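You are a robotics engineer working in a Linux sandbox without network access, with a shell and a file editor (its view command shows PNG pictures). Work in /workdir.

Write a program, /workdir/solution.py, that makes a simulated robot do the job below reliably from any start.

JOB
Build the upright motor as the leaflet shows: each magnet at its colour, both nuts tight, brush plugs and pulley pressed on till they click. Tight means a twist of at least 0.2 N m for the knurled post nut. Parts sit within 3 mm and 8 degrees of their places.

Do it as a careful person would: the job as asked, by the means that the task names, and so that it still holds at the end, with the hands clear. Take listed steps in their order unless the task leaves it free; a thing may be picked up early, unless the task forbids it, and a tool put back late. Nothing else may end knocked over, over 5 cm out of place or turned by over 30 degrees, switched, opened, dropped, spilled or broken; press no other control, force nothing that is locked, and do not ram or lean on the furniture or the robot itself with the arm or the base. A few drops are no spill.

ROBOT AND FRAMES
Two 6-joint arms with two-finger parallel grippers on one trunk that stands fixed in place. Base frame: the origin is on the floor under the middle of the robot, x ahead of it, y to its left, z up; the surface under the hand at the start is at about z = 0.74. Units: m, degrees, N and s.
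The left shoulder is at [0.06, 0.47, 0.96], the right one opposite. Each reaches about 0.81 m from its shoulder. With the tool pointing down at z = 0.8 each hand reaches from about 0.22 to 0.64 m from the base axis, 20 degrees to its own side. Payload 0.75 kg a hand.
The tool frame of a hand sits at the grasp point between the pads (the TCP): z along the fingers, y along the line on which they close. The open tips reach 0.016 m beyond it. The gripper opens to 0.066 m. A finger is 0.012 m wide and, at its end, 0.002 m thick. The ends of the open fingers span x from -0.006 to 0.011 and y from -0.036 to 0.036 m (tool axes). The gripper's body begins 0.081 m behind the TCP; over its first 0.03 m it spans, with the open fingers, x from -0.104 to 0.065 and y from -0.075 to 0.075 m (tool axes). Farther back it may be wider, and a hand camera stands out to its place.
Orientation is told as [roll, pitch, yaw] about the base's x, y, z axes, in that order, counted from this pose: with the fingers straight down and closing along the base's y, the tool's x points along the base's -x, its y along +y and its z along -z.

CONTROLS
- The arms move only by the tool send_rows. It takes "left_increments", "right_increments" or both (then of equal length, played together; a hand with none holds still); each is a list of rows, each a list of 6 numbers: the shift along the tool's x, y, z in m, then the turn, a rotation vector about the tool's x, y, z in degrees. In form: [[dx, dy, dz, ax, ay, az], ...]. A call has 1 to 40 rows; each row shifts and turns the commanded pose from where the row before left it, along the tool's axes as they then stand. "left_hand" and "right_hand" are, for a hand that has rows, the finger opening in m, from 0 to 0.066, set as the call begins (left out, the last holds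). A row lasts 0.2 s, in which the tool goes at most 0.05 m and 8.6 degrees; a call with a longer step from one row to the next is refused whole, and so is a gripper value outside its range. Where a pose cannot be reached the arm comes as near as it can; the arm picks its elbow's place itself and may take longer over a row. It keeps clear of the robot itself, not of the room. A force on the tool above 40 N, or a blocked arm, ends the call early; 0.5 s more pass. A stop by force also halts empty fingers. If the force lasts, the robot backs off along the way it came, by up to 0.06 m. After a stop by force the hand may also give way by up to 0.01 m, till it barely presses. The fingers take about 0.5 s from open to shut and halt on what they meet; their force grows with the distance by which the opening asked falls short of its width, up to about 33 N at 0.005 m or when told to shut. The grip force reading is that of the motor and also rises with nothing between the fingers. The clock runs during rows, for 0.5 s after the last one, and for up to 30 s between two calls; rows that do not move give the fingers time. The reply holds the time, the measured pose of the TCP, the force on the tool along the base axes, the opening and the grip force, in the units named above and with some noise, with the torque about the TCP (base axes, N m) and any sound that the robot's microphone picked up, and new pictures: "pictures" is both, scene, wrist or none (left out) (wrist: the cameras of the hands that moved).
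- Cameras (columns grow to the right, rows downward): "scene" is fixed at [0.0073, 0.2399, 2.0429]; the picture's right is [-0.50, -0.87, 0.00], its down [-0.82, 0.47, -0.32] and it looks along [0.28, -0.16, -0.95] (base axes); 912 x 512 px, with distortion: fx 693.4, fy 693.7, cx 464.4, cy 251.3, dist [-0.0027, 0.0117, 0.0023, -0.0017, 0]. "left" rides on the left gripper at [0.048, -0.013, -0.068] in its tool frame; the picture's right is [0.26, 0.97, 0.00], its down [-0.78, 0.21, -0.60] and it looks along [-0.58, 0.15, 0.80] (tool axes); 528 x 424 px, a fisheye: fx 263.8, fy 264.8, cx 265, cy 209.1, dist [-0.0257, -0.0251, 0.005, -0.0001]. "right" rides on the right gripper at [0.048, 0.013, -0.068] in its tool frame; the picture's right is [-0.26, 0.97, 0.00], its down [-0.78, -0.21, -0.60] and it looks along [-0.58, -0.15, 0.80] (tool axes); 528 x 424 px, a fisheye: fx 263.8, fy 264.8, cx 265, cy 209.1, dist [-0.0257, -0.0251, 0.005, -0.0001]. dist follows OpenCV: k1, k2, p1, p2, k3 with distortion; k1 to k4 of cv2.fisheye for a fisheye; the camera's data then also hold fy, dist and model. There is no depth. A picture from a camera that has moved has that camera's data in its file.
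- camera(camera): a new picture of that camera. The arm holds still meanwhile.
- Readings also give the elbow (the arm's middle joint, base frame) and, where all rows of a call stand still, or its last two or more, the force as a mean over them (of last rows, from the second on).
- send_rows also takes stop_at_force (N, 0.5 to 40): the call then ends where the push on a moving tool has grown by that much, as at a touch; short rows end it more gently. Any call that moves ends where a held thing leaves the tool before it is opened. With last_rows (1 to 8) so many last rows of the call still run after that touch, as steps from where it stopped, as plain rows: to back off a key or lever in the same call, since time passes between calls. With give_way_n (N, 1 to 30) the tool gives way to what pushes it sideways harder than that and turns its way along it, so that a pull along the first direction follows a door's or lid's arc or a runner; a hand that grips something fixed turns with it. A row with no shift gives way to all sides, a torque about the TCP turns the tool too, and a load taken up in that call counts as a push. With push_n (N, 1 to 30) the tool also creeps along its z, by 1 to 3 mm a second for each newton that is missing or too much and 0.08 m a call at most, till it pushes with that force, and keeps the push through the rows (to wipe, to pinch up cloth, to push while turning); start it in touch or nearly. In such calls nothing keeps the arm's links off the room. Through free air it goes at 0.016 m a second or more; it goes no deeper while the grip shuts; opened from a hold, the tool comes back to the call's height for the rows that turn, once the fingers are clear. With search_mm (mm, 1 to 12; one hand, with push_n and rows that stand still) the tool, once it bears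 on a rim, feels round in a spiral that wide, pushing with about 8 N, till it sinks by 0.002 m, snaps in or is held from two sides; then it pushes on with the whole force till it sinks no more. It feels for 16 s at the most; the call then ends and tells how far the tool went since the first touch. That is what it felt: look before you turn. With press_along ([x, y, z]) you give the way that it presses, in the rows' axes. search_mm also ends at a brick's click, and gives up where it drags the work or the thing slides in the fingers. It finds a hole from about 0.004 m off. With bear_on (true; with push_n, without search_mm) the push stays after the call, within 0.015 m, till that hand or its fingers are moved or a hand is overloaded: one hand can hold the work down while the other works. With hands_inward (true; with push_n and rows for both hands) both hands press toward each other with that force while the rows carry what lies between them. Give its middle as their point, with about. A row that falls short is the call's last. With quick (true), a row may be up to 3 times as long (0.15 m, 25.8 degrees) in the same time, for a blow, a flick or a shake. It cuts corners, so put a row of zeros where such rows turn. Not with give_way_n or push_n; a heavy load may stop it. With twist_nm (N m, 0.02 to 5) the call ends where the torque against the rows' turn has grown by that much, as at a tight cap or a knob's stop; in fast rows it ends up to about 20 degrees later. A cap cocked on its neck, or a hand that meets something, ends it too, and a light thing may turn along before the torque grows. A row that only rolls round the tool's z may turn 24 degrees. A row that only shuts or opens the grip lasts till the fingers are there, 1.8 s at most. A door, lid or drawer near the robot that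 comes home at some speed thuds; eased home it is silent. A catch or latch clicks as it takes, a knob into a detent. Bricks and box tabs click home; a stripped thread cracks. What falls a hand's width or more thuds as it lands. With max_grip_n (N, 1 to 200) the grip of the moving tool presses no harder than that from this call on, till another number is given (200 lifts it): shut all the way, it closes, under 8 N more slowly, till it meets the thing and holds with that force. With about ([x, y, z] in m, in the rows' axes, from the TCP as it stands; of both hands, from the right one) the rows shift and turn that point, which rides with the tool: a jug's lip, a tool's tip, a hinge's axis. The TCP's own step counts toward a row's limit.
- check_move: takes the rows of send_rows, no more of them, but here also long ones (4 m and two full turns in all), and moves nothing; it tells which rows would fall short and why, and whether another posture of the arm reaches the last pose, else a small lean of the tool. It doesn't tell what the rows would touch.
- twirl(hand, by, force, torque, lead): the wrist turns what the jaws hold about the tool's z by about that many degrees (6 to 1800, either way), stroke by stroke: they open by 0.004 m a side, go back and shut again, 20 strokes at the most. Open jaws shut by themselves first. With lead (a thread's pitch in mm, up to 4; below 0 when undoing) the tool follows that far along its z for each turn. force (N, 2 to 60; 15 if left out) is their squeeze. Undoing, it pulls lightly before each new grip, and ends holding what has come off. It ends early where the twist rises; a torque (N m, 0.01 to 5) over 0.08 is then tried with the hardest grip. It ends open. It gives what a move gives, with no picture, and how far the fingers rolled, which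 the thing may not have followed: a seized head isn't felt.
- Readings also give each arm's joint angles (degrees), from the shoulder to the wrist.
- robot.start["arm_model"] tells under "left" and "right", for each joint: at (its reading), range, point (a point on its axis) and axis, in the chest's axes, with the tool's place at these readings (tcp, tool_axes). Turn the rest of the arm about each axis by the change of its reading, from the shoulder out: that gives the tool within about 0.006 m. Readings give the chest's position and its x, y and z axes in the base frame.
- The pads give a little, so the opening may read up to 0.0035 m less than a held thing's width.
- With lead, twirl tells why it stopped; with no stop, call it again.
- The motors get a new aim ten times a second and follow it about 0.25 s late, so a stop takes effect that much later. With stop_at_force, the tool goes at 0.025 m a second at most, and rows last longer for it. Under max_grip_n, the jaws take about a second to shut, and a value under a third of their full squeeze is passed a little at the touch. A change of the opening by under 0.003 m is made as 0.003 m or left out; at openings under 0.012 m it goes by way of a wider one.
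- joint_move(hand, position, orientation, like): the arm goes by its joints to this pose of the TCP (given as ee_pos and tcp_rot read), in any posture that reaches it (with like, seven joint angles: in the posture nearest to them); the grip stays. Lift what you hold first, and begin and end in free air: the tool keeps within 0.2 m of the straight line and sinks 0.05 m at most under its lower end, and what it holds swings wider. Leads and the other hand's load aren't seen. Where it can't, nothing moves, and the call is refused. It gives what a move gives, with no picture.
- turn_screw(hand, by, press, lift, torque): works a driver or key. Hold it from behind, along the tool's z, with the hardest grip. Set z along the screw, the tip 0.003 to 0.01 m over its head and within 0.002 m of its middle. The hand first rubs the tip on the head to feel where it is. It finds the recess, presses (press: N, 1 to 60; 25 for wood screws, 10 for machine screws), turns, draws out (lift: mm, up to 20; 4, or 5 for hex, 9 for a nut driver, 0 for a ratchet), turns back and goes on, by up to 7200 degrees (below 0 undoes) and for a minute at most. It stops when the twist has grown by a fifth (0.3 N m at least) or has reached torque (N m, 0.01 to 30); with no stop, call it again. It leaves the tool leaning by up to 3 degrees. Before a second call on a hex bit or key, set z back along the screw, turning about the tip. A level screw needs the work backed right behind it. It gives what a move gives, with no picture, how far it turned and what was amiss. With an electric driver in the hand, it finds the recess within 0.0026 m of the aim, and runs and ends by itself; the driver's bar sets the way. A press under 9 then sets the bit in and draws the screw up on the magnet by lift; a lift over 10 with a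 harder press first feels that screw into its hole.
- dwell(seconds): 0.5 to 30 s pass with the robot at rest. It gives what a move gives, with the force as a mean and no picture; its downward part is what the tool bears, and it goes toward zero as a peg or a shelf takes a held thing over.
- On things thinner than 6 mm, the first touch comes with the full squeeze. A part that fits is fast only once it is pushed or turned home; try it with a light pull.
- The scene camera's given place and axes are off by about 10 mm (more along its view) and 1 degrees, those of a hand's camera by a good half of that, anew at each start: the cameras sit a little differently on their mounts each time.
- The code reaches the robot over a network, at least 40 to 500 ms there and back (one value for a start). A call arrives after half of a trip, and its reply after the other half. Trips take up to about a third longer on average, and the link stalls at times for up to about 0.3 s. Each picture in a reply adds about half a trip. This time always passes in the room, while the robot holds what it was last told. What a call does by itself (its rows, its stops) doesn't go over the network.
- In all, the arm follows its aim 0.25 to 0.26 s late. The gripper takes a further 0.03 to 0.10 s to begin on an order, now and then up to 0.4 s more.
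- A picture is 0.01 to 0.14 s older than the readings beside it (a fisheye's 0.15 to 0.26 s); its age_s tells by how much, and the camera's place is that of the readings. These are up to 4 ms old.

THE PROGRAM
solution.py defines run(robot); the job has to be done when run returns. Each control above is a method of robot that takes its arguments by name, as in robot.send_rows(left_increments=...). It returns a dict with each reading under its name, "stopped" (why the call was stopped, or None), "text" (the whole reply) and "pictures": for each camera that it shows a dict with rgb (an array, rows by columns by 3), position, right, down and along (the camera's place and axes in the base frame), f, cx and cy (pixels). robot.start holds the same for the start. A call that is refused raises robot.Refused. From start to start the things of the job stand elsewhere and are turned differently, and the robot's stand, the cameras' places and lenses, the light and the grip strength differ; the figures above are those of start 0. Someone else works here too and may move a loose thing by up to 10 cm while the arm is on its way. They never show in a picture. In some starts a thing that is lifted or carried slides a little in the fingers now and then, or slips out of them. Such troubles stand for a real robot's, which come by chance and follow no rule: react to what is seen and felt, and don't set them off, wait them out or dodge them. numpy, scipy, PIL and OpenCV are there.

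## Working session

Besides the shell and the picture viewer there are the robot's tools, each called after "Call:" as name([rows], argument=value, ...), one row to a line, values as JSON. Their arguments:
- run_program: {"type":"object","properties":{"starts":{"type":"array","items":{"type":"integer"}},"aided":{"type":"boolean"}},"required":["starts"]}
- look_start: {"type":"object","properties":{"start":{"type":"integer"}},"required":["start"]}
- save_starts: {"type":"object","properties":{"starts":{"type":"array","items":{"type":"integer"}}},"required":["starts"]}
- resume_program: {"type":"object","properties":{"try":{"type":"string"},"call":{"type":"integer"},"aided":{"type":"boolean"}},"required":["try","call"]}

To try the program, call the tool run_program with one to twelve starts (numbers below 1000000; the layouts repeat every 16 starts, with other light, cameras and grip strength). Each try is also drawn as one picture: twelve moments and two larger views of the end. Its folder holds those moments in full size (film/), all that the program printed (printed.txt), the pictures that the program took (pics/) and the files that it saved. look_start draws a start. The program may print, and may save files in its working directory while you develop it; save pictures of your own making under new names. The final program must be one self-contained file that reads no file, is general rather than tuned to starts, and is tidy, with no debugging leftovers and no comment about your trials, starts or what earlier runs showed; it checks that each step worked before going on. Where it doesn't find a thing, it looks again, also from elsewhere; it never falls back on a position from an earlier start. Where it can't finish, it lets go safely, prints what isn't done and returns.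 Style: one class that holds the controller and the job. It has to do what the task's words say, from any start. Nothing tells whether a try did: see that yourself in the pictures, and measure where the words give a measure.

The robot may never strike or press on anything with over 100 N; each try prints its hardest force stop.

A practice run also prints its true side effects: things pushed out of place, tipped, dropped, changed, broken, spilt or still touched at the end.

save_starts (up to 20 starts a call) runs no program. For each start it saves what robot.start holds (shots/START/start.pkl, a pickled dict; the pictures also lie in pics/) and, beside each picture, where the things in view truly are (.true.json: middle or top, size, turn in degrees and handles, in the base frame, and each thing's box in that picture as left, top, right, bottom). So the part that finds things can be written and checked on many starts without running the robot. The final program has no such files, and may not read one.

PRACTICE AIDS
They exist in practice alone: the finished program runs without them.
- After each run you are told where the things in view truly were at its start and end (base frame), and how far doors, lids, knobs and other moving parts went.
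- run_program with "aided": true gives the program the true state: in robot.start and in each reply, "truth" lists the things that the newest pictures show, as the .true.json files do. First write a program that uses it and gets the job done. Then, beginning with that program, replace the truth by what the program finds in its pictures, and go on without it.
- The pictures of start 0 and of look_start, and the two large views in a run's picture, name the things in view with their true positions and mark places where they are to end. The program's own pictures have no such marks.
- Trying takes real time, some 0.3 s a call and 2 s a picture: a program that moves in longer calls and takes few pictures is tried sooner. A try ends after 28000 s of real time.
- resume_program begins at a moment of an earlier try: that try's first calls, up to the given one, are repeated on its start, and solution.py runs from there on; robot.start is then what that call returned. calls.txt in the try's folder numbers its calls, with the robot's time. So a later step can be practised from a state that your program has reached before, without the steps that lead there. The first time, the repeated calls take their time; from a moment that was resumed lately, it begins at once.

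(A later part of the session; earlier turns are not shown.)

Call:
run_program(starts=[308,309,310,311,312,313,314,315,316,317], aided=false)

```text
start 308: the program ran to its end; ended at 1720 s after 645 calls; force stops 0; side effects: none; picture: runs/055_start308/film.png
truly, at the start (base frame, m): steel yoke ring middle [0.342, 0.388, 0.756], turned 135.0 degrees; red magnet middle [0.299, 0.183, 0.759], turned -119.0 degrees; blue magnet middle [0.353, 0.193, 0.759], turned -15.0 degrees; copper armature middle [0.557, 0.292, 0.789], turned 120.0 degrees; white thrust collar middle [0.563, 0.118, 0.744], turned 3.0 degrees; brown bearing bridge middle [0.448, 0.233, 0.744], turned -172.0 degrees; knurled post nut middle [0.303, 0.067, 0.746], turned 91.0 degrees; knurled post nut middle [0.381, -0.017, 0.746], turned 111.0 degrees; black brush plug middle [0.512, -0.035, 0.746], turned -60.0 degrees; black brush plug middle [0.529, 0.071, 0.746], turned 76.0 degrees; yellow drive pulley middle [0.391, -0.082, 0.746], turned 170.0 degrees; motor foot middle [0.45, 0.11, 0.786], turned -90.0 degrees; drilled parts block middle [0.585, 0.01, 0.751], turned -90.0 degrees; blue mailer right inner wall middle [0.427, 0.436, 0.741], turned to 0.0 degrees (shut 90.0, open 0.0); blue mailer right wall top middle [0.427, 0.47, 0.741], turned to 0.0 degrees (shut 90.0, open 0.0); blue mailer right front ear middle [0.335, 0.513, 0.741], turned to -0.0 degrees (shut 90.0, open 0.0)
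truly, at the end (base frame, m): steel yoke ring middle [0.447, 0.111, 0.77], turned 87.0 degrees; red magnet middle [0.447, 0.13, 0.776], turned 89.0 degrees; blue magnet middle [0.447, 0.092, 0.776], turned -91.0 degrees; copper armature middle [0.448, 0.111, 0.804], turned 44.0 degrees; brown bearing bridge middle [0.448, 0.111, 0.819], turned -92.0 degrees; knurled post nut middle [0.447, 0.065, 0.829], turned 106.0 degrees; knurled post nut middle [0.449, 0.157, 0.829], turned 119.0 degrees; black brush plug middle [0.448, 0.126, 0.822], turned -76.0 degrees; black brush plug middle [0.448, 0.097, 0.822], turned -104.0 degrees; yellow drive pulley middle [0.448, 0.111, 0.846], turned 153.0 degrees; blue mailer right front ear middle [0.335, 0.513, 0.741], turned to -0.0 degrees (shut 90.0, open 0.0); blue mailer right inner wall middle [0.427, 0.436, 0.741], turned to 0.0 degrees (shut 90.0, open 0.0); blue mailer right wall top middle [0.427, 0.47, 0.741], turned to 0.0 degrees (shut 90.0, open 0.0); blue mailer right outer wall middle [0.427, 0.505, 0.741], turned to 0.0 degrees (shut 90.0, open 0.0); blue mailer front wall middle [0.334, 0.645, 0.741], turned to 0.0 degrees (shut 90.0, open 0.0); blue mailer right back ear middle [0.519, 0.513, 0.741], turned to 0.0 degrees (shut 90.0, open 0.0)
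truly, parts that move: blue mailer right inner wall turns from 90 (shut) to 0 (open) degrees: 0 at the start, 0 to 0 on the way, 0 at the end; blue mailer right wall top turns from 90 (shut) to 0 (open) degrees: 0 at the start, 0 to 0 on the way, 0 at the end; blue mailer right front ear turns from 90 (shut) to 0 (open) degrees: -0 at the start, -0 to -0 on the way, -0 at the end; blue mailer right outer wall turns from 90 (shut) to 0 (open) degrees: 0 at the start, 0 to 0 on the way, 0 at the end; blue mailer front wall turns from 90 (shut) to 0 (open) degrees: 0 at the start, 0 to 0 on the way, 0 at the end; blue mailer right back ear turns from 90 (shut) to 0 (open) degrees: 0 at the start, 0 to 0 on the way, 0 at the end; blue mailer right lid wing turns from 90 (shut) to 0 (open) degrees: 0 at the start, 0 to 0 on the way, 0 at the end
bridge: the bridge does not go in
The motor is built.

start 309: the program ran to its end; ended at 1398 s after 564 calls; force stops 0; side effects: none; picture: runs/055_start309/film.png
truly, at the start (base frame, m): steel yoke ring middle [0.315, 0.086, 0.756], turned -136.0 degrees; red magnet middle [0.4, 0.181, 0.759], turned 157.0 degrees; blue magnet middle [0.31, 0.249, 0.759], turned 80.0 degrees; copper armature middle [0.52, 0.176, 0.789], turned -31.0 degrees; white thrust collar middle [0.394, -0.099, 0.744], turned 106.0 degrees; brown bearing bridge middle [0.489, 0.278, 0.744], turned -129.0 degrees; knurled post nut middle [0.31, -0.062, 0.746], turned 48.0 degrees; knurled post nut middle [0.493, -0.061, 0.746], turned -22.0 degrees; black brush plug middle [0.466, -0.117, 0.746], turned -9.0 degrees; black brush plug middle [0.515, -0.149, 0.746], turned -168.0 degrees; yellow drive pulley middle [0.404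, -0.147, 0.746], turned -28.0 degrees; motor foot middle [0.45, 0.06, 0.786], turned -90.0 degrees; drilled parts block middle [0.585, -0.04, 0.751], turned -90.0 degrees; blue mailer right inner wall middle [0.427, 0.386, 0.741], turned to 0.0 degrees (shut 90.0, open 0.0); blue mailer right wall top middle [0.427, 0.42, 0.741], turned to 0.0 degrees (shut 90.0, open 0.0); blue mailer right front ear middle [0.335, 0.463, 0.741], turned to -0.0 degrees (shut 90.0, open 0.0)
truly, at the end (base frame, m): steel yoke ring middle [0.444, 0.06, 0.77], turned -137.0 degrees; red magnet middle [0.445, 0.079, 0.776], turned 85.0 degrees; blue magnet middle [0.444, 0.04, 0.776], turned -89.0 degrees; copper armature middle [0.445, 0.059, 0.804], turned -94.0 degrees; brown bearing bridge middle [0.445, 0.059, 0.819], turned 87.0 degrees; knurled post nut middle [0.443, 0.013, 0.829], turned 56.0 degrees; knurled post nut middle [0.447, 0.105, 0.829], turned -1.0 degrees; black brush plug middle [0.446, 0.073, 0.822], turned -96.0 degrees; black brush plug middle [0.445, 0.044, 0.822], turned 87.0 degrees; yellow drive pulley middle [0.445, 0.059, 0.846], turned -122.0 degrees; blue mailer right front ear middle [0.335, 0.463, 0.741], turned to -0.0 degrees (shut 90.0, open 0.0); blue mailer right wall top middle [0.427, 0.42, 0.741], turned to 0.0 degrees (shut 90.0, open 0.0); blue mailer right inner wall middle [0.427, 0.386, 0.741], turned to 0.0 degrees (shut 90.0, open 0.0); blue mailer right outer wall middle [0.427, 0.455, 0.741], turned to 0.0 degrees (shut 90.0, open 0.0); blue mailer front wall middle [0.334, 0.595, 0.741], turned to 0.0 degrees (shut 90.0, open 0.0); blue mailer middle [0.427, 0.595, 0.741], turned -90.0 degrees
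truly, parts that move: blue mailer right inner wall turns from 90 (shut) to 0 (open) degrees: 0 at the start, 0 to 0 on the way, 0 at the end; blue mailer right wall top turns from 90 (shut) to 0 (open) degrees: 0 at the start, 0 to 0 on the way, 0 at the end; blue mailer right front ear turns from 90 (shut) to 0 (open) degrees: -0 at the start, -0 to -0 on the way, -0 at the end; blue mailer right outer wall turns from 90 (shut) to 0 (open) degrees: 0 at the start, 0 to 0 on the way, 0 at the end; blue mailer front wall turns from 90 (shut) to 0 (open) degrees: 0 at the start, 0 to 0 on the way, 0 at the end; blue mailer right back ear turns from 90 (shut) to 0 (open) degrees: 0 at the start, 0 to 0 on the way, 0 at the end; blue mailer right lid wing turns from 90 (shut) to 0 (open) degrees: 0 at the start, 0 to 0 on the way, 0 at the end
right nut: the fingers have caught on the right nut
The motor is built.

start 310: the program ran to its end; ended at 1285 s after 487 calls; force stops 0; side effects: none; picture: runs/055_start310/film.png
truly, at the start (base frame, m): steel yoke ring middle [0.375, 0.202, 0.756], turned 168.0 degrees; red magnet middle [0.296, 0.258, 0.759], turned 122.0 degrees; blue magnet middle [0.421, 0.132, 0.759], turned 69.0 degrees; copper armature middle [0.36, -0.117, 0.789], turned 151.0 degrees; white thrust collar middle [0.515, 0.066, 0.744], turned -172.0 degrees; brown bearing bridge middle [0.523, 0.164, 0.744], turned -3.0 degrees; knurled post nut middle [0.245, 0.004, 0.746], turned -140.0 degrees; knurled post nut middle [0.284, -0.075, 0.746], turned -77.0 degrees; black brush plug middle [0.413, -0.095, 0.746], turned 73.0 degrees; black brush plug middle [0.453, -0.175, 0.746], turned 152.0 degrees; yellow drive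 pulley middle [0.38, -0.207, 0.746], turned -143.0 degrees; motor foot middle [0.4, 0.01, 0.786], turned -90.0 degrees; blue mailer right inner wall middle [0.377, 0.336, 0.741], turned to 0.0 degrees (shut 90.0, open 0.0); blue mailer right wall top middle [0.377, 0.37, 0.741], turned to 0.0 degrees (shut 90.0, open 0.0); blue mailer right outer wall middle [0.377, 0.405, 0.741], turned to 0.0 degrees (shut 90.0, open 0.0); blue mailer right front ear middle [0.285, 0.413, 0.741], turned to -0.0 degrees (shut 90.0, open 0.0)
truly, at the end (base frame, m): steel yoke ring middle [0.399, 0.01, 0.77], turned 154.0 degrees; red magnet middle [0.399, 0.029, 0.776], turned 90.0 degrees; blue magnet middle [0.4, -0.009, 0.776], turned -84.0 degrees; copper armature middle [0.399, 0.01, 0.804], turned -178.0 degrees; brown bearing bridge middle [0.399, 0.01, 0.819], turned -89.0 degrees; knurled post nut middle [0.4, -0.035, 0.829], turned -148.0 degrees; knurled post nut middle [0.399, 0.057, 0.829], turned -82.0 degrees; black brush plug middle [0.399, -0.004, 0.822], turned -75.0 degrees; black brush plug middle [0.399, 0.025, 0.822], turned -89.0 degrees; yellow drive pulley middle [0.399, 0.01, 0.846], turned -53.0 degrees; blue mailer right outer wall middle [0.377, 0.405, 0.741], turned to 0.0 degrees (shut 90.0, open 0.0); blue mailer right wall top middle [0.377, 0.37, 0.741], turned to 0.0 degrees (shut 90.0, open 0.0); blue mailer right inner wall middle [0.377, 0.336, 0.741], turned to 0.0 degrees (shut 90.0, open 0.0); blue mailer right back ear middle [0.469, 0.413, 0.741], turned to 0.0 degrees (shut 90.0, open 0.0); blue mailer right lid wing middle [0.562, 0.425, 0.741], turned to 0.0 degrees (shut 90.0, open 0.0); yellow panel plug middle [0.54, -0.552, 0.746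], turned -90.0 degrees
truly, parts that move: blue mailer right inner wall turns from 90 (shut) to 0 (open) degrees: 0 at the start, 0 to 0 on the way, 0 at the end; blue mailer right wall top turns from 90 (shut) to 0 (open) degrees: 0 at the start, 0 to 0 on the way, 0 at the end; blue mailer right outer wall turns from 90 (shut) to 0 (open) degrees: 0 at the start, 0 to 0 on the way, 0 at the end; blue mailer right front ear turns from 90 (shut) to 0 (open) degrees: -0 at the start, -0 to -0 on the way, -0 at the end; blue mailer front wall turns from 90 (shut) to 0 (open) degrees: 0 at the start, 0 to 0 on the way, 0 at the end; blue mailer right back ear turns from 90 (shut) to 0 (open) degrees: 0 at the start, 0 to 0 on the way, 0 at the end; blue mailer right lid wing turns from 90 (shut) to 0 (open) degrees: 0 at the start, 0 to 0 on the way, 0 at the end; blue mailer back wall turns from 90 (shut) to 0 (open) degrees: -0 at the start, -0 to -0 on the way, -0 at the end
The motor is built.

start 311: the program ran to its end; ended at 1515 s after 527 calls; force stops 0; side effects: none; picture: runs/055_start311/film.png
truly, at the start (base frame, m): steel yoke ring middle [0.29, -0.111, 0.756], turned -84.0 degrees; red magnet middle [0.34, 0.04, 0.759], turned 112.0 degrees; blue magnet middle [0.307, 0.087, 0.759], turned 60.0 degrees; copper armature middle [0.567, -0.31, 0.789], turned -177.0 degrees; white thrust collar middle [0.585, -0.041, 0.744], turned -95.0 degrees; brown bearing bridge middle [0.493, 0.093, 0.744], turned -93.0 degrees; knurled post nut middle [0.368, -0.208, 0.746], turned -73.0 degrees; knurled post nut middle [0.286, -0.245, 0.746], turned 156.0 degrees; black brush plug middle [0.568, -0.084, 0.746], turned -121.0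 degrees; black brush plug middle [0.444, -0.195, 0.746], turned -99.0 degrees; yellow drive pulley middle [0.384, -0.293, 0.746], turned -133.0 degrees; motor foot middle [0.4, -0.09, 0.786], turned -90.0 degrees; drilled parts block middle [0.535, -0.19, 0.751], turned -90.0 degrees; blue mailer right inner wall middle [0.377, 0.236, 0.741], turned to 0.0 degrees (shut 90.0, open 0.0); blue mailer right wall top middle [0.377, 0.27, 0.741], turned to 0.0 degrees (shut 90.0, open 0.0); blue mailer right front ear middle [0.285, 0.313, 0.741], turned to -0.0 degrees (shut 90.0, open 0.0)
truly, at the end (base frame, m): steel yoke ring middle [0.398, -0.091, 0.77], turned -85.0 degrees; red magnet middle [0.398, -0.072, 0.776], turned 88.0 degrees; blue magnet middle [0.398, -0.109, 0.776], turned -90.0 degrees; copper armature middle [0.398, -0.09, 0.804], turned -115.0 degrees; brown bearing bridge middle [0.398, -0.091, 0.819], turned -90.0 degrees; knurled post nut middle [0.398, -0.136, 0.829], turned -83.0 degrees; knurled post nut middle [0.398, -0.044, 0.829], turned 149.0 degrees; black brush plug middle [0.398, -0.076, 0.822], turned -102.0 degrees; black brush plug middle [0.398, -0.105, 0.822], turned 74.0 degrees; yellow drive pulley middle [0.398, -0.09, 0.846], turned -119.0 degrees; blue mailer front wall middle [0.284, 0.445, 0.741], turned to 0.0 degrees (shut 90.0, open 0.0); blue mailer middle [0.377, 0.445, 0.741], turned -90.0 degrees; blue mailer right front ear middle [0.285, 0.313, 0.741], turned to -0.0 degrees (shut 90.0, open 0.0); blue mailer right outer wall middle [0.377, 0.305, 0.741], turned to 0.0 degrees (shut 90.0, open 0.0); blue mailer left front ear middle [0.285, 0.578, 0.741], turned to -0.0 degrees (shut 90.0, open 0.0); blue mailer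 right wall top middle [0.377, 0.27, 0.741], turned to 0.0 degrees (shut 90.0, open 0.0)
truly, parts that move: blue mailer right inner wall turns from 90 (shut) to 0 (open) degrees: 0 at the start, 0 to 0 on the way, 0 at the end; blue mailer right wall top turns from 90 (shut) to 0 (open) degrees: 0 at the start, 0 to 0 on the way, 0 at the end; blue mailer right front ear turns from 90 (shut) to 0 (open) degrees: -0 at the start, -0 to -0 on the way, -0 at the end; blue mailer right outer wall turns from 90 (shut) to 0 (open) degrees: 0 at the start, 0 to 0 on the way, 0 at the end; blue mailer front wall turns from 90 (shut) to 0 (open) degrees: 0 at the start, 0 to 0 on the way, 0 at the end; blue mailer left front ear turns from 90 (shut) to 0 (open) degrees: -0 at the start, -0 to -0 on the way, -0 at the end; blue mailer right back ear turns from 90 (shut) to 0 (open) degrees: 0 at the start, 0 to 0 on the way, 0 at the end; blue mailer right lid wing turns from 90 (shut) to 0 (open) degrees: 0 at the start, 0 to 0 on the way, 0 at the end
The motor is built.

start 312: the program ran to its end; ended at 1638 s after 548 calls; force stops 0; side effects: none; picture: runs/055_start312/film.png
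truly, at the start (base frame, m): steel yoke ring middle [0.409, 0.143, 0.756], turned -75.0 degrees; red magnet middle [0.318, 0.187, 0.759], turned 162.0 degrees; blue magnet middle [0.29, 0.12, 0.759], turned -140.0 degrees; copper armature middle [0.326, -0.274, 0.789], turned -118.0 degrees; white thrust collar middle [0.319, -0.211, 0.744], turned 79.0 degrees; brown bearing bridge middle [0.534, 0.1, 0.744], turned -73.0 degrees; knurled post nut middle [0.273, -0.207, 0.746], turned -55.0 degrees; knurled post nut middle [0.255, -0.136, 0.746], turned -110.0 degrees; black brush plug middle [0.46, 0.052, 0.746], turned 172.0 degrees; black brush plug middle [0.451, -0.183, 0.746], turned 53.0 degrees; yellow drive pulley middle [0.384, -0.23, 0.746], turned -81.0 degrees; motor foot middle [0.4, -0.04, 0.786], turned -90.0 degrees; drilled parts block middle [0.535, -0.14, 0.751], turned -90.0 degrees; blue mailer right inner wall middle [0.377, 0.286, 0.741], turned to 0.0 degrees (shut 90.0, open 0.0); blue mailer right wall top middle [0.377, 0.32, 0.741], turned to 0.0 degrees (shut 90.0, open 0.0); blue mailer right outer wall middle [0.377, 0.355, 0.741], turned to 0.0 degrees (shut 90.0, open 0.0)
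truly, at the end (base frame, m): steel yoke ring middle [0.4, -0.042, 0.77], turned -135.0 degrees; red magnet middle [0.4, -0.022, 0.776], turned 88.0 degrees; blue magnet middle [0.4, -0.061, 0.776], turned -85.0 degrees; copper armature middle [0.4, -0.041, 0.804], turned -72.0 degrees; brown bearing bridge middle [0.4, -0.041, 0.819], turned -90.0 degrees; knurled post nut middle [0.4, 0.005, 0.829], turned -136.0 degrees; knurled post nut middle [0.399, -0.087, 0.829], turned -132.0 degrees; black brush plug middle [0.4, -0.027, 0.822], turned -108.0 degrees; black brush plug middle [0.4, -0.056, 0.822], turned 76.0 degrees; yellow drive pulley middle [0.4, -0.041, 0.846], turned -51.0 degrees; blue mailer right front ear middle [0.285, 0.363, 0.741], turned to -0.0 degrees (shut 90.0, open 0.0); blue mailer front wall middle [0.284, 0.495, 0.741], turned to 0.0 degrees (shut 90.0, open 0.0); blue mailer right outer wall middle [0.377, 0.355, 0.741], turned to 0.0 degrees (shut 90.0, open 0.0); blue mailer middle [0.377, 0.495, 0.741], turned -90.0 degrees; blue mailer right wall top middle [0.377, 0.32, 0.741], turned to 0.0 degrees (shut 90.0, open 0.0); blue mailer right inner wall middle [0.377, 0.286, 0.741], turned to 0.0 degrees (shut 90.0, open 0.0)
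truly, parts that move: blue mailer right inner wall turns from 90 (shut) to 0 (open) degrees: 0 at the start, 0 to 0 on the way, 0 at the end; blue mailer right wall top turns from 90 (shut) to 0 (open) degrees: 0 at the start, 0 to 0 on the way, 0 at the end; blue mailer right outer wall turns from 90 (shut) to 0 (open) degrees: 0 at the start, 0 to 0 on the way, 0 at the end; blue mailer right front ear turns from 90 (shut) to 0 (open) degrees: -0 at the start, -0 to -0 on the way, -0 at the end; blue mailer front wall turns from 90 (shut) to 0 (open) degrees: 0 at the start, 0 to 0 on the way, 0 at the end; blue mailer right back ear turns from 90 (shut) to 0 (open) degrees: 0 at the start, 0 to 0 on the way, 0 at the end; blue mailer right lid wing turns from 90 (shut) to 0 (open) degrees: 0 at the start, 0 to 0 on the way, 0 at the end
The motor is built.

start 313: the program ran to its end; ended at 1581 s after 549 calls; force stops 0; side effects: none; picture: runs/055_start313/film.png
truly, at the start (base frame, m): steel yoke ring middle [0.413, 0.035, 0.756], turned -66.0 degrees; red magnet middle [0.321, 0.116, 0.759], turned 63.0 degrees; blue magnet middle [0.295, -0.019, 0.759], turned 26.0 degrees; copper armature middle [0.357, -0.229, 0.789], turned -50.0 degrees; white thrust collar middle [0.295, -0.169, 0.744], turned -121.0 degrees; brown bearing bridge middle [0.572, 0.007, 0.744], turned -50.0 degrees; knurled post nut middle [0.311, -0.116, 0.746], turned -106.0 degrees; knurled post nut middle [0.385, -0.298, 0.746], turned -3.0 degrees; black brush plug middle [0.478, -0.191, 0.746], turned -141.0 degrees; black brush plug middle [0.468, -0.315, 0.746], turned -63.0 degrees; yellow drive pulley middle [0.429, -0.247, 0.746], turned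 14.0 degrees; motor foot middle [0.45, -0.09, 0.786], turned -90.0 degrees; blue mailer right inner wall middle [0.427, 0.236, 0.741], turned to 0.0 degrees (shut 90.0, open 0.0); blue mailer right wall top middle [0.427, 0.27, 0.741], turned to 0.0 degrees (shut 90.0, open 0.0); blue mailer right front ear middle [0.335, 0.313, 0.741], turned to -0.0 degrees (shut 90.0, open 0.0); drilled parts block middle [0.585, -0.19, 0.751], turned -90.0 degrees
truly, at the end (base frame, m): steel yoke ring middle [0.447, -0.092, 0.77], turned -81.0 degrees; red magnet middle [0.448, -0.073, 0.776], turned 87.0 degrees; blue magnet middle [0.447, -0.112, 0.776], turned -88.0 degrees; copper armature middle [0.448, -0.091, 0.804], turned -21.0 degrees; brown bearing bridge middle [0.447, -0.091, 0.819], turned -90.0 degrees; knurled post nut middle [0.448, -0.137, 0.829], turned -127.0 degrees; knurled post nut middle [0.447, -0.045, 0.829], turned -39.0 degrees; black brush plug middle [0.447, -0.106, 0.822], turned 83.0 degrees; black brush plug middle [0.447, -0.077, 0.822], turned -91.0 degrees; yellow drive pulley middle [0.448, -0.091, 0.846], turned 28.0 degrees; blue mailer front wall middle [0.334, 0.445, 0.741], turned to 0.0 degrees (shut 90.0, open 0.0); blue mailer right front ear middle [0.335, 0.313, 0.741], turned to -0.0 degrees (shut 90.0, open 0.0); blue mailer middle [0.427, 0.445, 0.741], turned -90.0 degrees; blue mailer left front ear middle [0.335, 0.577, 0.741], turned to -0.0 degrees (shut 90.0, open 0.0); blue mailer right outer wall middle [0.427, 0.305, 0.741], turned to 0.0 degrees (shut 90.0, open 0.0); blue mailer right wall top middle [0.427, 0.27, 0.741], turned to 0.0 degrees (shut 90.0, open 0.0)
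truly, parts that move: blue mailer right inner wall turns from 90 (shut) to 0 (open) degrees: 0 at the start, 0 to 0 on the way, 0 at the end; blue mailer right wall top turns from 90 (shut) to 0 (open) degrees: 0 at the start, 0 to 0 on the way, 0 at the end; blue mailer right front ear turns from 90 (shut) to 0 (open) degrees: -0 at the start, -0 to -0 on the way, -0 at the end; blue mailer right outer wall turns from 90 (shut) to 0 (open) degrees: 0 at the start, 0 to 0 on the way, 0 at the end; blue mailer front wall turns from 90 (shut) to 0 (open) degrees: 0 at the start, 0 to 0 on the way, 0 at the end; blue mailer left front ear turns from 90 (shut) to 0 (open) degrees: -0 at the start, -0 to -0 on the way, -0 at the end; blue mailer right back ear turns from 90 (shut) to 0 (open) degrees: 0 at the start, 0 to 0 on the way, 0 at the end; blue mailer right lid wing turns from 90 (shut) to 0 (open) degrees: 0 at the start, 0 to 0 on the way, 0 at the end
The motor is built.

start 314: the program ran to its end; ended at 1460 s after 528 calls; force stops 0; side effects: none; picture: runs/055_start314/film.png
truly, at the start (base frame, m): steel yoke ring middle [0.546, 0.088, 0.756], turned 78.0 degrees; red magnet middle [0.361, 0.14, 0.759], turned 66.0 degrees; blue magnet middle [0.262, 0.144, 0.759], turned 158.0 degrees; copper armature middle [0.42, -0.129, 0.789], turned -120.0 degrees; white thrust collar middle [0.319, 0.019, 0.744], turned 106.0 degrees; brown bearing bridge middle [0.441, 0.197, 0.744], turned 168.0 degrees; knurled post nut middle [0.359, -0.154, 0.746], turned 122.0 degrees; knurled post nut middle [0.306, -0.105, 0.746], turned 169.0 degrees; black brush plug middle [0.572, -0.176, 0.746], turned -122.0 degrees; black brush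 plug middle [0.476, -0.107, 0.746], turned -117.0 degrees; yellow drive pulley middle [0.484, -0.189, 0.746], turned 92.0 degrees; motor foot middle [0.4, 0.01, 0.786], turned -90.0 degrees; drilled parts block middle [0.535, -0.09, 0.751], turned -90.0 degrees; blue mailer right inner wall middle [0.377, 0.336, 0.741], turned to 0.0 degrees (shut 90.0, open 0.0); blue mailer right wall top middle [0.377, 0.37, 0.741], turned to 0.0 degrees (shut 90.0, open 0.0); blue mailer right outer wall middle [0.377, 0.405, 0.741], turned to 0.0 degrees (shut 90.0, open 0.0)
truly, at the end (base frame, m): steel yoke ring middle [0.399, 0.01, 0.77], turned 65.0 degrees; red magnet middle [0.4, 0.029, 0.776], turned 86.0 degrees; blue magnet middle [0.4, -0.01, 0.776], turned -85.0 degrees; copper armature middle [0.399, 0.011, 0.804], turned -89.0 degrees; brown bearing bridge middle [0.399, 0.01, 0.819], turned 91.0 degrees; knurled post nut middle [0.399, 0.056, 0.829], turned -172.0 degrees; knurled post nut middle [0.4, -0.036, 0.829], turned 148.0 degrees; black brush plug middle [0.399, -0.004, 0.822], turned 72.0 degrees; black brush plug middle [0.399, 0.025, 0.822], turned -104.0 degrees; yellow drive pulley middle [0.399, 0.011, 0.846], turned 168.0 degrees; blue mailer right front ear middle [0.285, 0.413, 0.741], turned to -0.0 degrees (shut 90.0, open 0.0); blue mailer right outer wall middle [0.377, 0.405, 0.741], turned to 0.0 degrees (shut 90.0, open 0.0); blue mailer right wall top middle [0.377, 0.37, 0.741], turned to 0.0 degrees (shut 90.0, open 0.0); blue mailer right inner wall middle [0.377, 0.336, 0.741], turned to 0.0 degrees (shut 90.0, open 0.0); blue mailer front wall middle [0.284, 0.545, 0.741], turned to 0.0 degrees (shut 90.0, open 0.0); blue mailer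 middle [0.377, 0.545, 0.741], turned -90.0 degrees
truly, parts that move: blue mailer right inner wall turns from 90 (shut) to 0 (open) degrees: 0 at the start, 0 to 0 on the way, 0 at the end; blue mailer right wall top turns from 90 (shut) to 0 (open) degrees: 0 at the start, 0 to 0 on the way, 0 at the end; blue mailer right outer wall turns from 90 (shut) to 0 (open) degrees: 0 at the start, 0 to 0 on the way, 0 at the end; blue mailer right front ear turns from 90 (shut) to 0 (open) degrees: -0 at the start, -0 to -0 on the way, -0 at the end; blue mailer front wall turns from 90 (shut) to 0 (open) degrees: 0 at the start, 0 to 0 on the way, 0 at the end; blue mailer right back ear turns from 90 (shut) to 0 (open) degrees: 0 at the start, 0 to 0 on the way, 0 at the end; blue mailer right lid wing turns from 90 (shut) to 0 (open) degrees: 0 at the start, 0 to 0 on the way, 0 at the end
The motor is built.

start 315: the program ran to its end; ended at 1504 s after 588 calls; force stops 0; side effects: none; picture: runs/055_start315/film.png
truly, at the start (base frame, m): steel yoke ring middle [0.603, 0.085, 0.756], turned 129.0 degrees; red magnet middle [0.378, 0.295, 0.759], turned -155.0 degrees; blue magnet middle [0.307, 0.132, 0.759], turned 86.0 degrees; copper armature middle [0.345, -0.036, 0.789], turned 137.0 degrees; white thrust collar middle [0.321, 0.205, 0.744], turned 12.0 degrees; brown bearing bridge middle [0.417, 0.231, 0.744], turned -164.0 degrees; knurled post nut middle [0.364, 0.12, 0.746], turned 50.0 degrees; knurled post nut middle [0.31, -0.127, 0.746], turned 152.0 degrees; black brush plug middle [0.488, -0.074, 0.746], turned -166.0 degrees; black brush plug middle [0.438, -0.15, 0.746], turned 13.0 degrees; yellow drive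 pulley middle [0.365, -0.041, 0.746], turned 64.0 degrees; motor foot middle [0.45, 0.06, 0.786], turned -90.0 degrees; drilled parts block middle [0.585, -0.04, 0.751], turned -90.0 degrees; blue mailer right inner wall middle [0.427, 0.386, 0.741], turned to 0.0 degrees (shut 90.0, open 0.0); blue mailer right wall top middle [0.427, 0.42, 0.741], turned to 0.0 degrees (shut 90.0, open 0.0); blue mailer right front ear middle [0.335, 0.463, 0.741], turned to -0.0 degrees (shut 90.0, open 0.0)
truly, at the end (base frame, m): steel yoke ring middle [0.447, 0.06, 0.77], turned 86.0 degrees; red magnet middle [0.446, 0.079, 0.776], turned 91.0 degrees; blue magnet middle [0.448, 0.042, 0.776], turned -89.0 degrees; copper armature middle [0.447, 0.06, 0.804], turned 106.0 degrees; brown bearing bridge middle [0.447, 0.059, 0.819], turned 90.0 degrees; knurled post nut middle [0.447, 0.106, 0.829], turned 60.0 degrees; knurled post nut middle [0.447, 0.014, 0.829], turned 41.0 degrees; black brush plug middle [0.488, -0.074, 0.746], turned -166.0 degrees; yellow drive pulley middle [0.313, -0.091, 0.746], turned 28.0 degrees; blue mailer right front ear middle [0.335, 0.463, 0.741], turned to -0.0 degrees (shut 90.0, open 0.0); blue mailer right wall top middle [0.427, 0.42, 0.741], turned to 0.0 degrees (shut 90.0, open 0.0); blue mailer right inner wall middle [0.427, 0.386, 0.741], turned to 0.0 degrees (shut 90.0, open 0.0); blue mailer right outer wall middle [0.427, 0.455, 0.741], turned to 0.0 degrees (shut 90.0, open 0.0); blue mailer front wall middle [0.334, 0.595, 0.741], turned to 0.0 degrees (shut 90.0, open 0.0); blue mailer middle [0.427, 0.595, 0.741], turned -90.0 degrees; blue mailer right back ear middle [0.519, 0.463, 0.741], turned to 0.0 degrees (shut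 90.0, open 0.0)
truly, parts that move: blue mailer right inner wall turns from 90 (shut) to 0 (open) degrees: 0 at the start, 0 to 0 on the way, 0 at the end; blue mailer right wall top turns from 90 (shut) to 0 (open) degrees: 0 at the start, 0 to 0 on the way, 0 at the end; blue mailer right front ear turns from 90 (shut) to 0 (open) degrees: -0 at the start, -0 to -0 on the way, -0 at the end; blue mailer right outer wall turns from 90 (shut) to 0 (open) degrees: 0 at the start, 0 to 0 on the way, 0 at the end; blue mailer front wall turns from 90 (shut) to 0 (open) degrees: 0 at the start, 0 to 0 on the way, 0 at the end; blue mailer right back ear turns from 90 (shut) to 0 (open) degrees: 0 at the start, 0 to 0 on the way, 0 at the end; blue mailer right lid wing turns from 90 (shut) to 0 (open) degrees: 0 at the start, 0 to 0 on the way, 0 at the end; blue mailer back wall turns from 90 (shut) to 0 (open) degrees: -0 at the start, -0 to -0 on the way, -0 at the end
bridge: the bridge is not where it was
right nut: the right nut is not on its seat
right nut: the pulley is not where it was
right nut: the fingers have slipped off the right nut
right nut: the right nut was out of sight
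right nut: the right nut was out of sight
right nut: the right nut is not tight
right nut: the right nut was out of sight
right nut: the fingers have slipped off the right nut
right nut: the fingers have slipped off the right nut
Not done: right nut, left plug, right plug, pulley

start 316: the program ran to its end; ended at 1648 s after 626 calls; force stops 0; side effects: none; picture: runs/055_start316/film.png
truly, at the start (base frame, m): steel yoke ring middle [0.54, 0.241, 0.756], turned -108.0 degrees; red magnet middle [0.392, 0.115, 0.759], turned -14.0 degrees; blue magnet middle [0.312, -0.136, 0.759], turned -79.0 degrees; copper armature middle [0.478, 0.115, 0.789], turned -38.0 degrees; white thrust collar middle [0.29, -0.212, 0.744], turned 1.0 degrees; brown bearing bridge middle [0.577, 0.057, 0.744], turned -115.0 degrees; knurled post nut middle [0.489, -0.192, 0.746], turned 13.0 degrees; knurled post nut middle [0.347, -0.236, 0.746], turned -175.0 degrees; black brush plug middle [0.661, -0.253, 0.746], turned -118.0 degrees; black brush plug middle [0.54, -0.253, 0.746], turned -159.0 degrees; yellow drive pulley middle [0.464, -0.241, 0.746], turned -115.0 degrees; motor foot middle [0.45, -0.04, 0.786], turned -90.0 degrees; blue mailer right inner wall middle [0.427, 0.286, 0.741], turned to 0.0 degrees (shut 90.0, open 0.0); drilled parts block middle [0.585, -0.14, 0.751], turned -90.0 degrees; blue mailer right wall top middle [0.427, 0.32, 0.741], turned to 0.0 degrees (shut 90.0, open 0.0); blue mailer right front ear middle [0.335, 0.363, 0.741], turned to -0.0 degrees (shut 90.0, open 0.0)
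truly, at the end (base frame, m): steel yoke ring middle [0.448, -0.04, 0.77], turned -105.0 degrees; red magnet middle [0.449, -0.02, 0.776], turned 87.0 degrees; blue magnet middle [0.449, -0.059, 0.776], turned -89.0 degrees; copper armature middle [0.449, -0.04, 0.804], turned -34.0 degrees; brown bearing bridge middle [0.449, -0.039, 0.819], turned -90.0 degrees; knurled post nut middle [0.449, -0.086, 0.829], turned 22.0 degrees; knurled post nut middle [0.449, 0.006, 0.829], turned 118.0 degrees; black brush plug middle [0.449, -0.054, 0.822], turned 100.0 degrees; black brush plug middle [0.449, -0.025, 0.822], turned -41.0 degrees; yellow drive pulley middle [0.449, -0.04, 0.846], turned -115.0 degrees; blue mailer right front ear middle [0.335, 0.363, 0.741], turned to -0.0 degrees (shut 90.0, open 0.0); blue mailer right outer wall middle [0.427, 0.355, 0.741], turned to 0.0 degrees (shut 90.0, open 0.0); blue mailer middle [0.427, 0.495, 0.741], turned -90.0 degrees; blue mailer right wall top middle [0.427, 0.32, 0.741], turned to 0.0 degrees (shut 90.0, open 0.0); blue mailer right inner wall middle [0.427, 0.286, 0.741], turned to 0.0 degrees (shut 90.0, open 0.0); blue mailer right back ear middle [0.519, 0.363, 0.741], turned to 0.0 degrees (shut 90.0, open 0.0)
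truly, parts that move: blue mailer right inner wall turns from 90 (shut) to 0 (open) degrees: 0 at the start, 0 to 0 on the way, 0 at the end; blue mailer right wall top turns from 90 (shut) to 0 (open) degrees: 0 at the start, 0 to 0 on the way, 0 at the end; blue mailer right front ear turns from 90 (shut) to 0 (open) degrees: -0 at the start, -0 to -0 on the way, -0 at the end; blue mailer right outer wall turns from 90 (shut) to 0 (open) degrees: 0 at the start, 0 to 0 on the way, 0 at the end; blue mailer front wall turns from 90 (shut) to 0 (open) degrees: 0 at the start, 0 to 0 on the way, 0 at the end; blue mailer right back ear turns from 90 (shut) to 0 (open) degrees: 0 at the start, 0 to 0 on the way, 0 at the end; blue mailer right lid wing turns from 90 (shut) to 0 (open) degrees: 0 at the start, 0 to 0 on the way, 0 at the end
The motor is built.

start 317: the program ran to its end; ended at 2299 s after 776 calls; force stops 0; side effects: none; picture: runs/055_start317/film.png
truly, at the start (base frame, m): steel yoke ring middle [0.481, 0.305, 0.756], turned 70.0 degrees; red magnet middle [0.411, 0.301, 0.759], turned -25.0 degrees; blue magnet middle [0.383, 0.246, 0.759], turned 140.0 degrees; copper armature middle [0.442, 0.219, 0.789], turned 11.0 degrees; white thrust collar middle [0.434, 0.006, 0.744], turned -47.0 degrees; brown bearing bridge middle [0.636, 0.235, 0.744], turned -106.0 degrees; knurled post nut middle [0.408, 0.079, 0.746], turned -29.0 degrees; knurled post nut middle [0.426, -0.046, 0.746], turned -65.0 degrees; black brush plug middle [0.492, 0.002, 0.746], turned -137.0 degrees; black brush plug middle [0.662, -0.088, 0.746], turned -25.0 degrees; yellow drive pulley middle [0.506, -0.063, 0.746], turned -150.0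 degrees; blue mailer right inner wall middle [0.477, 0.436, 0.741], turned to 0.0 degrees (shut 90.0, open 0.0); blue mailer right wall top middle [0.477, 0.47, 0.741], turned to 0.0 degrees (shut 90.0, open 0.0); blue mailer right outer wall middle [0.477, 0.505, 0.741], turned to 0.0 degrees (shut 90.0, open 0.0); blue mailer right front ear middle [0.385, 0.513, 0.741], turned to -0.0 degrees (shut 90.0, open 0.0); blue mailer right back ear middle [0.569, 0.513, 0.741], turned to 0.0 degrees (shut 90.0, open 0.0)
truly, at the end (base frame, m): steel yoke ring middle [0.496, 0.111, 0.77], turned 30.0 degrees; red magnet middle [0.497, 0.129, 0.776], turned 86.0 degrees; blue magnet middle [0.497, 0.092, 0.776], turned -89.0 degrees; copper armature middle [0.497, 0.111, 0.804], turned -53.0 degrees; brown bearing bridge middle [0.497, 0.111, 0.819], turned -90.0 degrees; knurled post nut middle [0.497, 0.065, 0.829], turned -36.0 degrees; knurled post nut middle [0.497, 0.157, 0.829], turned -16.0 degrees; black brush plug middle [0.497, 0.126, 0.822], turned 122.0 degrees; black brush plug middle [0.497, 0.097, 0.822], turned -45.0 degrees; yellow drive pulley middle [0.497, 0.111, 0.846], turned 164.0 degrees; blue mailer right front ear middle [0.385, 0.513, 0.741], turned to -0.0 degrees (shut 90.0, open 0.0); blue mailer right inner wall middle [0.477, 0.436, 0.741], turned to 0.0 degrees (shut 90.0, open 0.0); blue mailer right wall top middle [0.477, 0.47, 0.741], turned to 0.0 degrees (shut 90.0, open 0.0); blue mailer right outer wall middle [0.477, 0.505, 0.741], turned to 0.0 degrees (shut 90.0, open 0.0); blue mailer front wall middle [0.384, 0.645, 0.741], turned to 0.0 degrees (shut 90.0, open 0.0); blue mailer right back ear middle [0.569, 0.513, 0.741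], turned to 0.0 degrees (shut 90.0, open 0.0)
truly, parts that move: blue mailer right inner wall turns from 90 (shut) to 0 (open) degrees: 0 at the start, 0 to 0 on the way, 0 at the end; blue mailer right wall top turns from 90 (shut) to 0 (open) degrees: 0 at the start, 0 to 0 on the way, 0 at the end; blue mailer right outer wall turns from 90 (shut) to 0 (open) degrees: 0 at the start, 0 to 0 on the way, 0 at the end; blue mailer right front ear turns from 90 (shut) to 0 (open) degrees: -0 at the start, -0 to -0 on the way, -0 at the end; blue mailer right back ear turns from 90 (shut) to 0 (open) degrees: 0 at the start, 0 to 0 on the way, 0 at the end; blue mailer front wall turns from 90 (shut) to 0 (open) degrees: 0 at the start, 0 to 0 on the way, 0 at the end; blue mailer right lid wing turns from 90 (shut) to 0 (open) degrees: 0 at the start, 0 to 0 on the way, 0 at the end
red magnet: the red magnet is not on its seat
red magnet: the red magnet lay where no arm could take it to its place
red magnet: the red magnet is nowhere to be seen
red magnet: the red magnet lay where no arm could take it to its place
red magnet: the red magnet is nowhere to be seen
right plug: the right plug is not where it was
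The motor is built.
```

```bash
cd /workdir; cat runs/055_start315/printed.txt; ls runs/055_start315; wc -l runs/055_start315/calls.txt; ls runs/055_start315/pics | wc -l
```

```text
bridge: the bridge is not where it was
right nut: the right nut is not on its seat
right nut: the pulley is not where it was
right nut: the fingers have slipped off the right nut
right nut: the right nut was out of sight
right nut: the right nut was out of sight
right nut: the right nut is not tight
right nut: the right nut was out of sight
right nut: the fingers have slipped off the right nut
right nut: the fingers have slipped off the right nut
Not done: right nut, left plug, right plug, pulley
calls.txt
film
film.png
pics
printed.txt
solution.py
588 runs/055_start315/calls.txt
266
```

View /workdir/runs/055_start315/film.png

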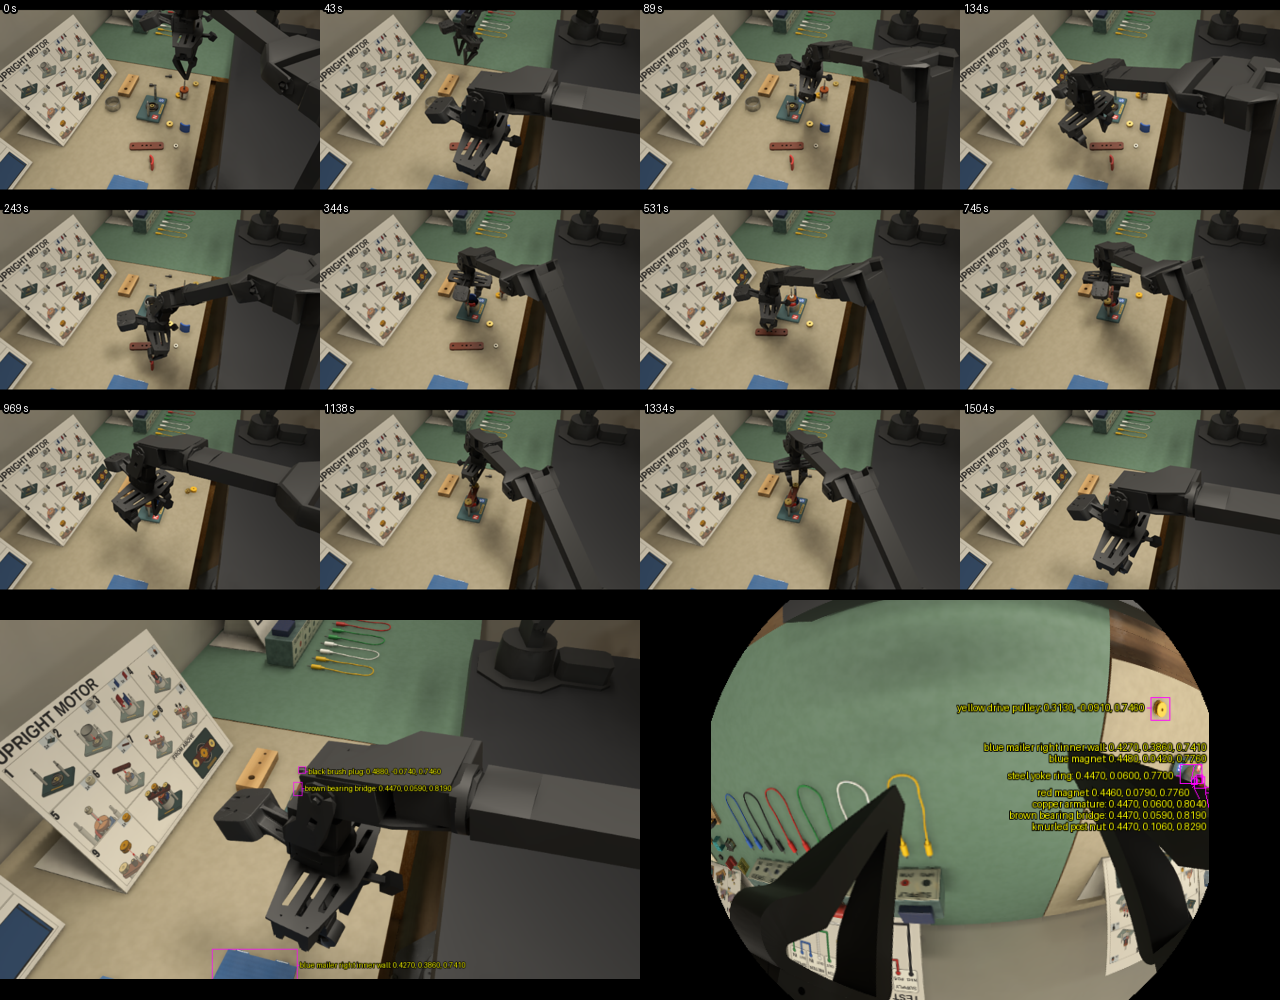

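```bash
cd /workdir && grep -n "^    def " src/g_handling.py | awk -F'def ' '{print $1 $2}' | cut -c1-90; grep -n "slipped off\|out of sight\|not tight" src/*.py
```

```text
3:    reach_for(self, part, plan):
35:    pick(self, part, plan):
53:    let_go(self, hand, pose):
60:    set_down(self, hand, pose):
71:    nudge(self, bar):
100:    empty_hands(self):
107:    over_seat(self, seat, mouth, height=0):
116:    align(self, part, plan):
136:    thread(self, hand, place, play, depth, doubt, pecks):
174:    lower(self, hand, goal):
180:    slide(self, hand, goal):
189:    enter(self, hand, seat, doubt, pecks):
203:    put_in(self, part, plan):
218:    bring(self, part):
235:    press(self, hand, point, most):
246:    press_home(self, part):
266:    nut_stance(self, hand, nut, height):
272:    leave_nut(self, hand, nut, why):
277:    wind_back(self, hand, nut, angle, point):
289:    tighten(self, hand, nut):
306:    run_down(self, hand, nut):
327:    screw_down(self, nut):
344:    install(self, part):
364:    stand_clear(self):
374:    build(self):
src/g_handling.py:314:                raise RuntimeError(f'the {nut.name} was out of sight')
src/g_handling.py:322:                self.leave_nut(hand, nut, 'have slipped off')
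src/g_handling.py:339:        if not tight:
src/g_handling.py:340:            raise RuntimeError(f'the {nut.name} is not tight')
```

```bash
cd /workdir && sed -n 395,588p runs/055_start315/calls.txt | cut -c1-130
```

```text
395 1049.6 s send_rows
396 1052.0 s send_rows
397 1052.8 s send_rows
398 1055.5 s send_rows
399 1057.9 s send_rows
400 1058.7 s send_rows
401 1061.4 s send_rows
402 1063.8 s send_rows
403 1064.8 s send_rows
404 1067.3 s send_rows
405 1069.7 s send_rows
406 1070.5 s send_rows
407 1072.6 s send_rows
408 1080.2 s send_rows
409 1081.1 s send_rows
410 1083.4 s send_rows
411 1085.8 s send_rows
412 1088.2 s send_rows
413 1090.7 s send_rows
414 1093.3 s send_rows
415 1094.3 s send_rows
416 1095.1 s send_rows
417 1096.1 s send_rows
418 1097.5 s send_rows
419 1098.5 s send_rows
420 1099.9 s send_rows
421 1100.7 s send_rows
422 1114.2 s send_rows
423 1115.5 s send_rows
424 1120.4 s send_rows
425 1121.4 s send_rows
426 1122.8 s send_rows
427 1123.6 s send_rows
428 1138.2 s send_rows
429 1139.8 s send_rows
430 1142.0 s send_rows
431 1143.0 s send_rows
432 1151.0 s send_rows
433 1151.8 s send_rows
434 1154.2 s send_rows
435 1156.6 s send_rows
436 1159.0 s send_rows
437 1161.4 s send_rows
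438 1164.0 s send_rows
439 1165.1 s send_rows
440 1165.9 s send_rows
441 1166.7 s send_rows
442 1167.9 s send_rows
443 1169.8 s send_rows
444 1178.7 s send_rows
445 1181.9 s send_rows
446 1182.7 s send_rows
447 1191.4 s send_rows
448 1192.2 s send_rows
449 1194.6 s send_rows
450 1197.0 s send_rows
451 1199.6 s send_rows
452 1200.7 s send_rows
453 1201.5 s send_rows
454 1202.3 s send_rows
455 1203.4 s send_rows
456 1205.2 s send_rows
457 1213.0 s send_rows
458 1213.8 s send_rows
459 1216.1 s send_rows
460 1218.5 s send_rows
461 1221.0 s send_rows
462 1223.4 s send_rows
463 1225.8 s send_rows
464 1228.4 s send_rows
465 1229.4 s send_rows
466 1230.2 s send_rows
467 1231.0 s send_rows
468 1246.1 s send_rows
469 1247.1 s send_rows
470 1250.3 s send_rows
471 1251.4 s send_rows
472 1252.8 s send_rows
473 1253.6 s send_rows
474 1266.1 s send_rows
475 1267.1 s send_rows
476 1271.9 s send_rows
477 1272.8 s send_rows
478 1286.9 s send_rows
479 1288.0 s send_rows
480 1291.4 s send_rows
481 1292.4 s send_rows
482 1293.8 s send_rows
483 1294.8 s send_rows
484 1296.2 s send_rows
485 1297.5 s send_rows
486 1299.1 s send_rows
487 1300.3 s send_rows
488 1301.5 s send_rows
489 1302.8 s send_rows
490 1304.0 s send_rows
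491 1305.2 s send_rows
492 1306.4 s send_rows
493 1307.8 s send_rows
494 1309.0 s send_rows
495 1310.2 s send_rows
496 1311.4 s send_rows
497 1312.6 s send_rows
498 1313.8 s send_rows
499 1314.8 s send_rows
500 1316.4 s send_rows
501 1317.5 s send_rows
502 1318.7 s send_rows
503 1319.9 s send_rows
504 1321.5 s send_rows
505 1322.7 s send_rows
506 1323.9 s send_rows
507 1325.1 s send_rows
508 1326.3 s send_rows
509 1327.5 s send_rows
510 1328.7 s send_rows
511 1329.9 s send_rows
512 1331.2 s send_rows
513 1332.3 s send_rows
514 1333.6 s send_rows
515 1334.8 s send_rows
516 1336.0 s send_rows
517 1337.0 s send_rows
518 1338.4 s send_rows
519 1339.4 s send_rows
520 1340.6 s send_rows
521 1341.6 s send_rows
522 1343.1 s send_rows
523 1344.1 s send_rows
524 1345.5 s send_rows
525 1346.7 s send_rows
526 1348.3 s send_rows
527 1349.5 s send_rows
528 1350.7 s send_rows
529 1351.9 s send_rows
530 1353.1 s send_rows
531 1354.3 s send_rows
532 1355.5 s send_rows
533 1356.7 s send_rows
534 1358.0 s send_rows
535 1359.2 s send_rows
536 1360.4 s send_rows
537 1361.6 s send_rows
538 1363.0 s send_rows
539 1364.0 s send_rows
540 1365.4 s send_rows
541 1367.4 s send_rows
542 1368.2 s send_rows
543 1369.5 s send_rows
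544 1371.6 s send_rows
545 1372.4 s send_rows
546 1374.7 s send_rows
547 1377.4 s send_rows
548 1378.4 s send_rows
549 1379.2 s send_rows
550 1380.0 s send_rows
551 1394.2 s send_rows
552 1395.4 s send_rows
553 1399.0 s send_rows
554 1400.0 s send_rows
555 1401.4 s send_rows
556 1402.4 s send_rows
557 1403.8 s send_rows
558 1404.6 s send_rows
559 1405.8 s send_rows
560 1407.4 s send_rows
561 1415.2 s send_rows
562 1416.0 s send_rows
563 1418.6 s send_rows
564 1421.0 s send_rows
565 1423.4 s send_rows
566 1426.2 s send_rows
567 1427.2 s send_rows
568 1428.0 s send_rows
569 1428.8 s send_rows
570 1443.4 s send_rows
571 1445.0 s send_rows
572 1447.2 s send_rows
573 1448.4 s send_rows
574 1456.2 s send_rows
575 1457.0 s send_rows
576 1459.3 s send_rows
577 1461.8 s send_rows
578 1464.2 s send_rows
579 1466.6 s send_rows
580 1469.2 s send_rows
581 1470.2 s send_rows
582 1471.0 s send_rows
583 1471.8 s send_rows
584 1486.4 s send_rows
585 1488.0 s send_rows
586 1490.1 s send_rows
587 1498.7 s send_rows
588 1504.1 s send_rows
```

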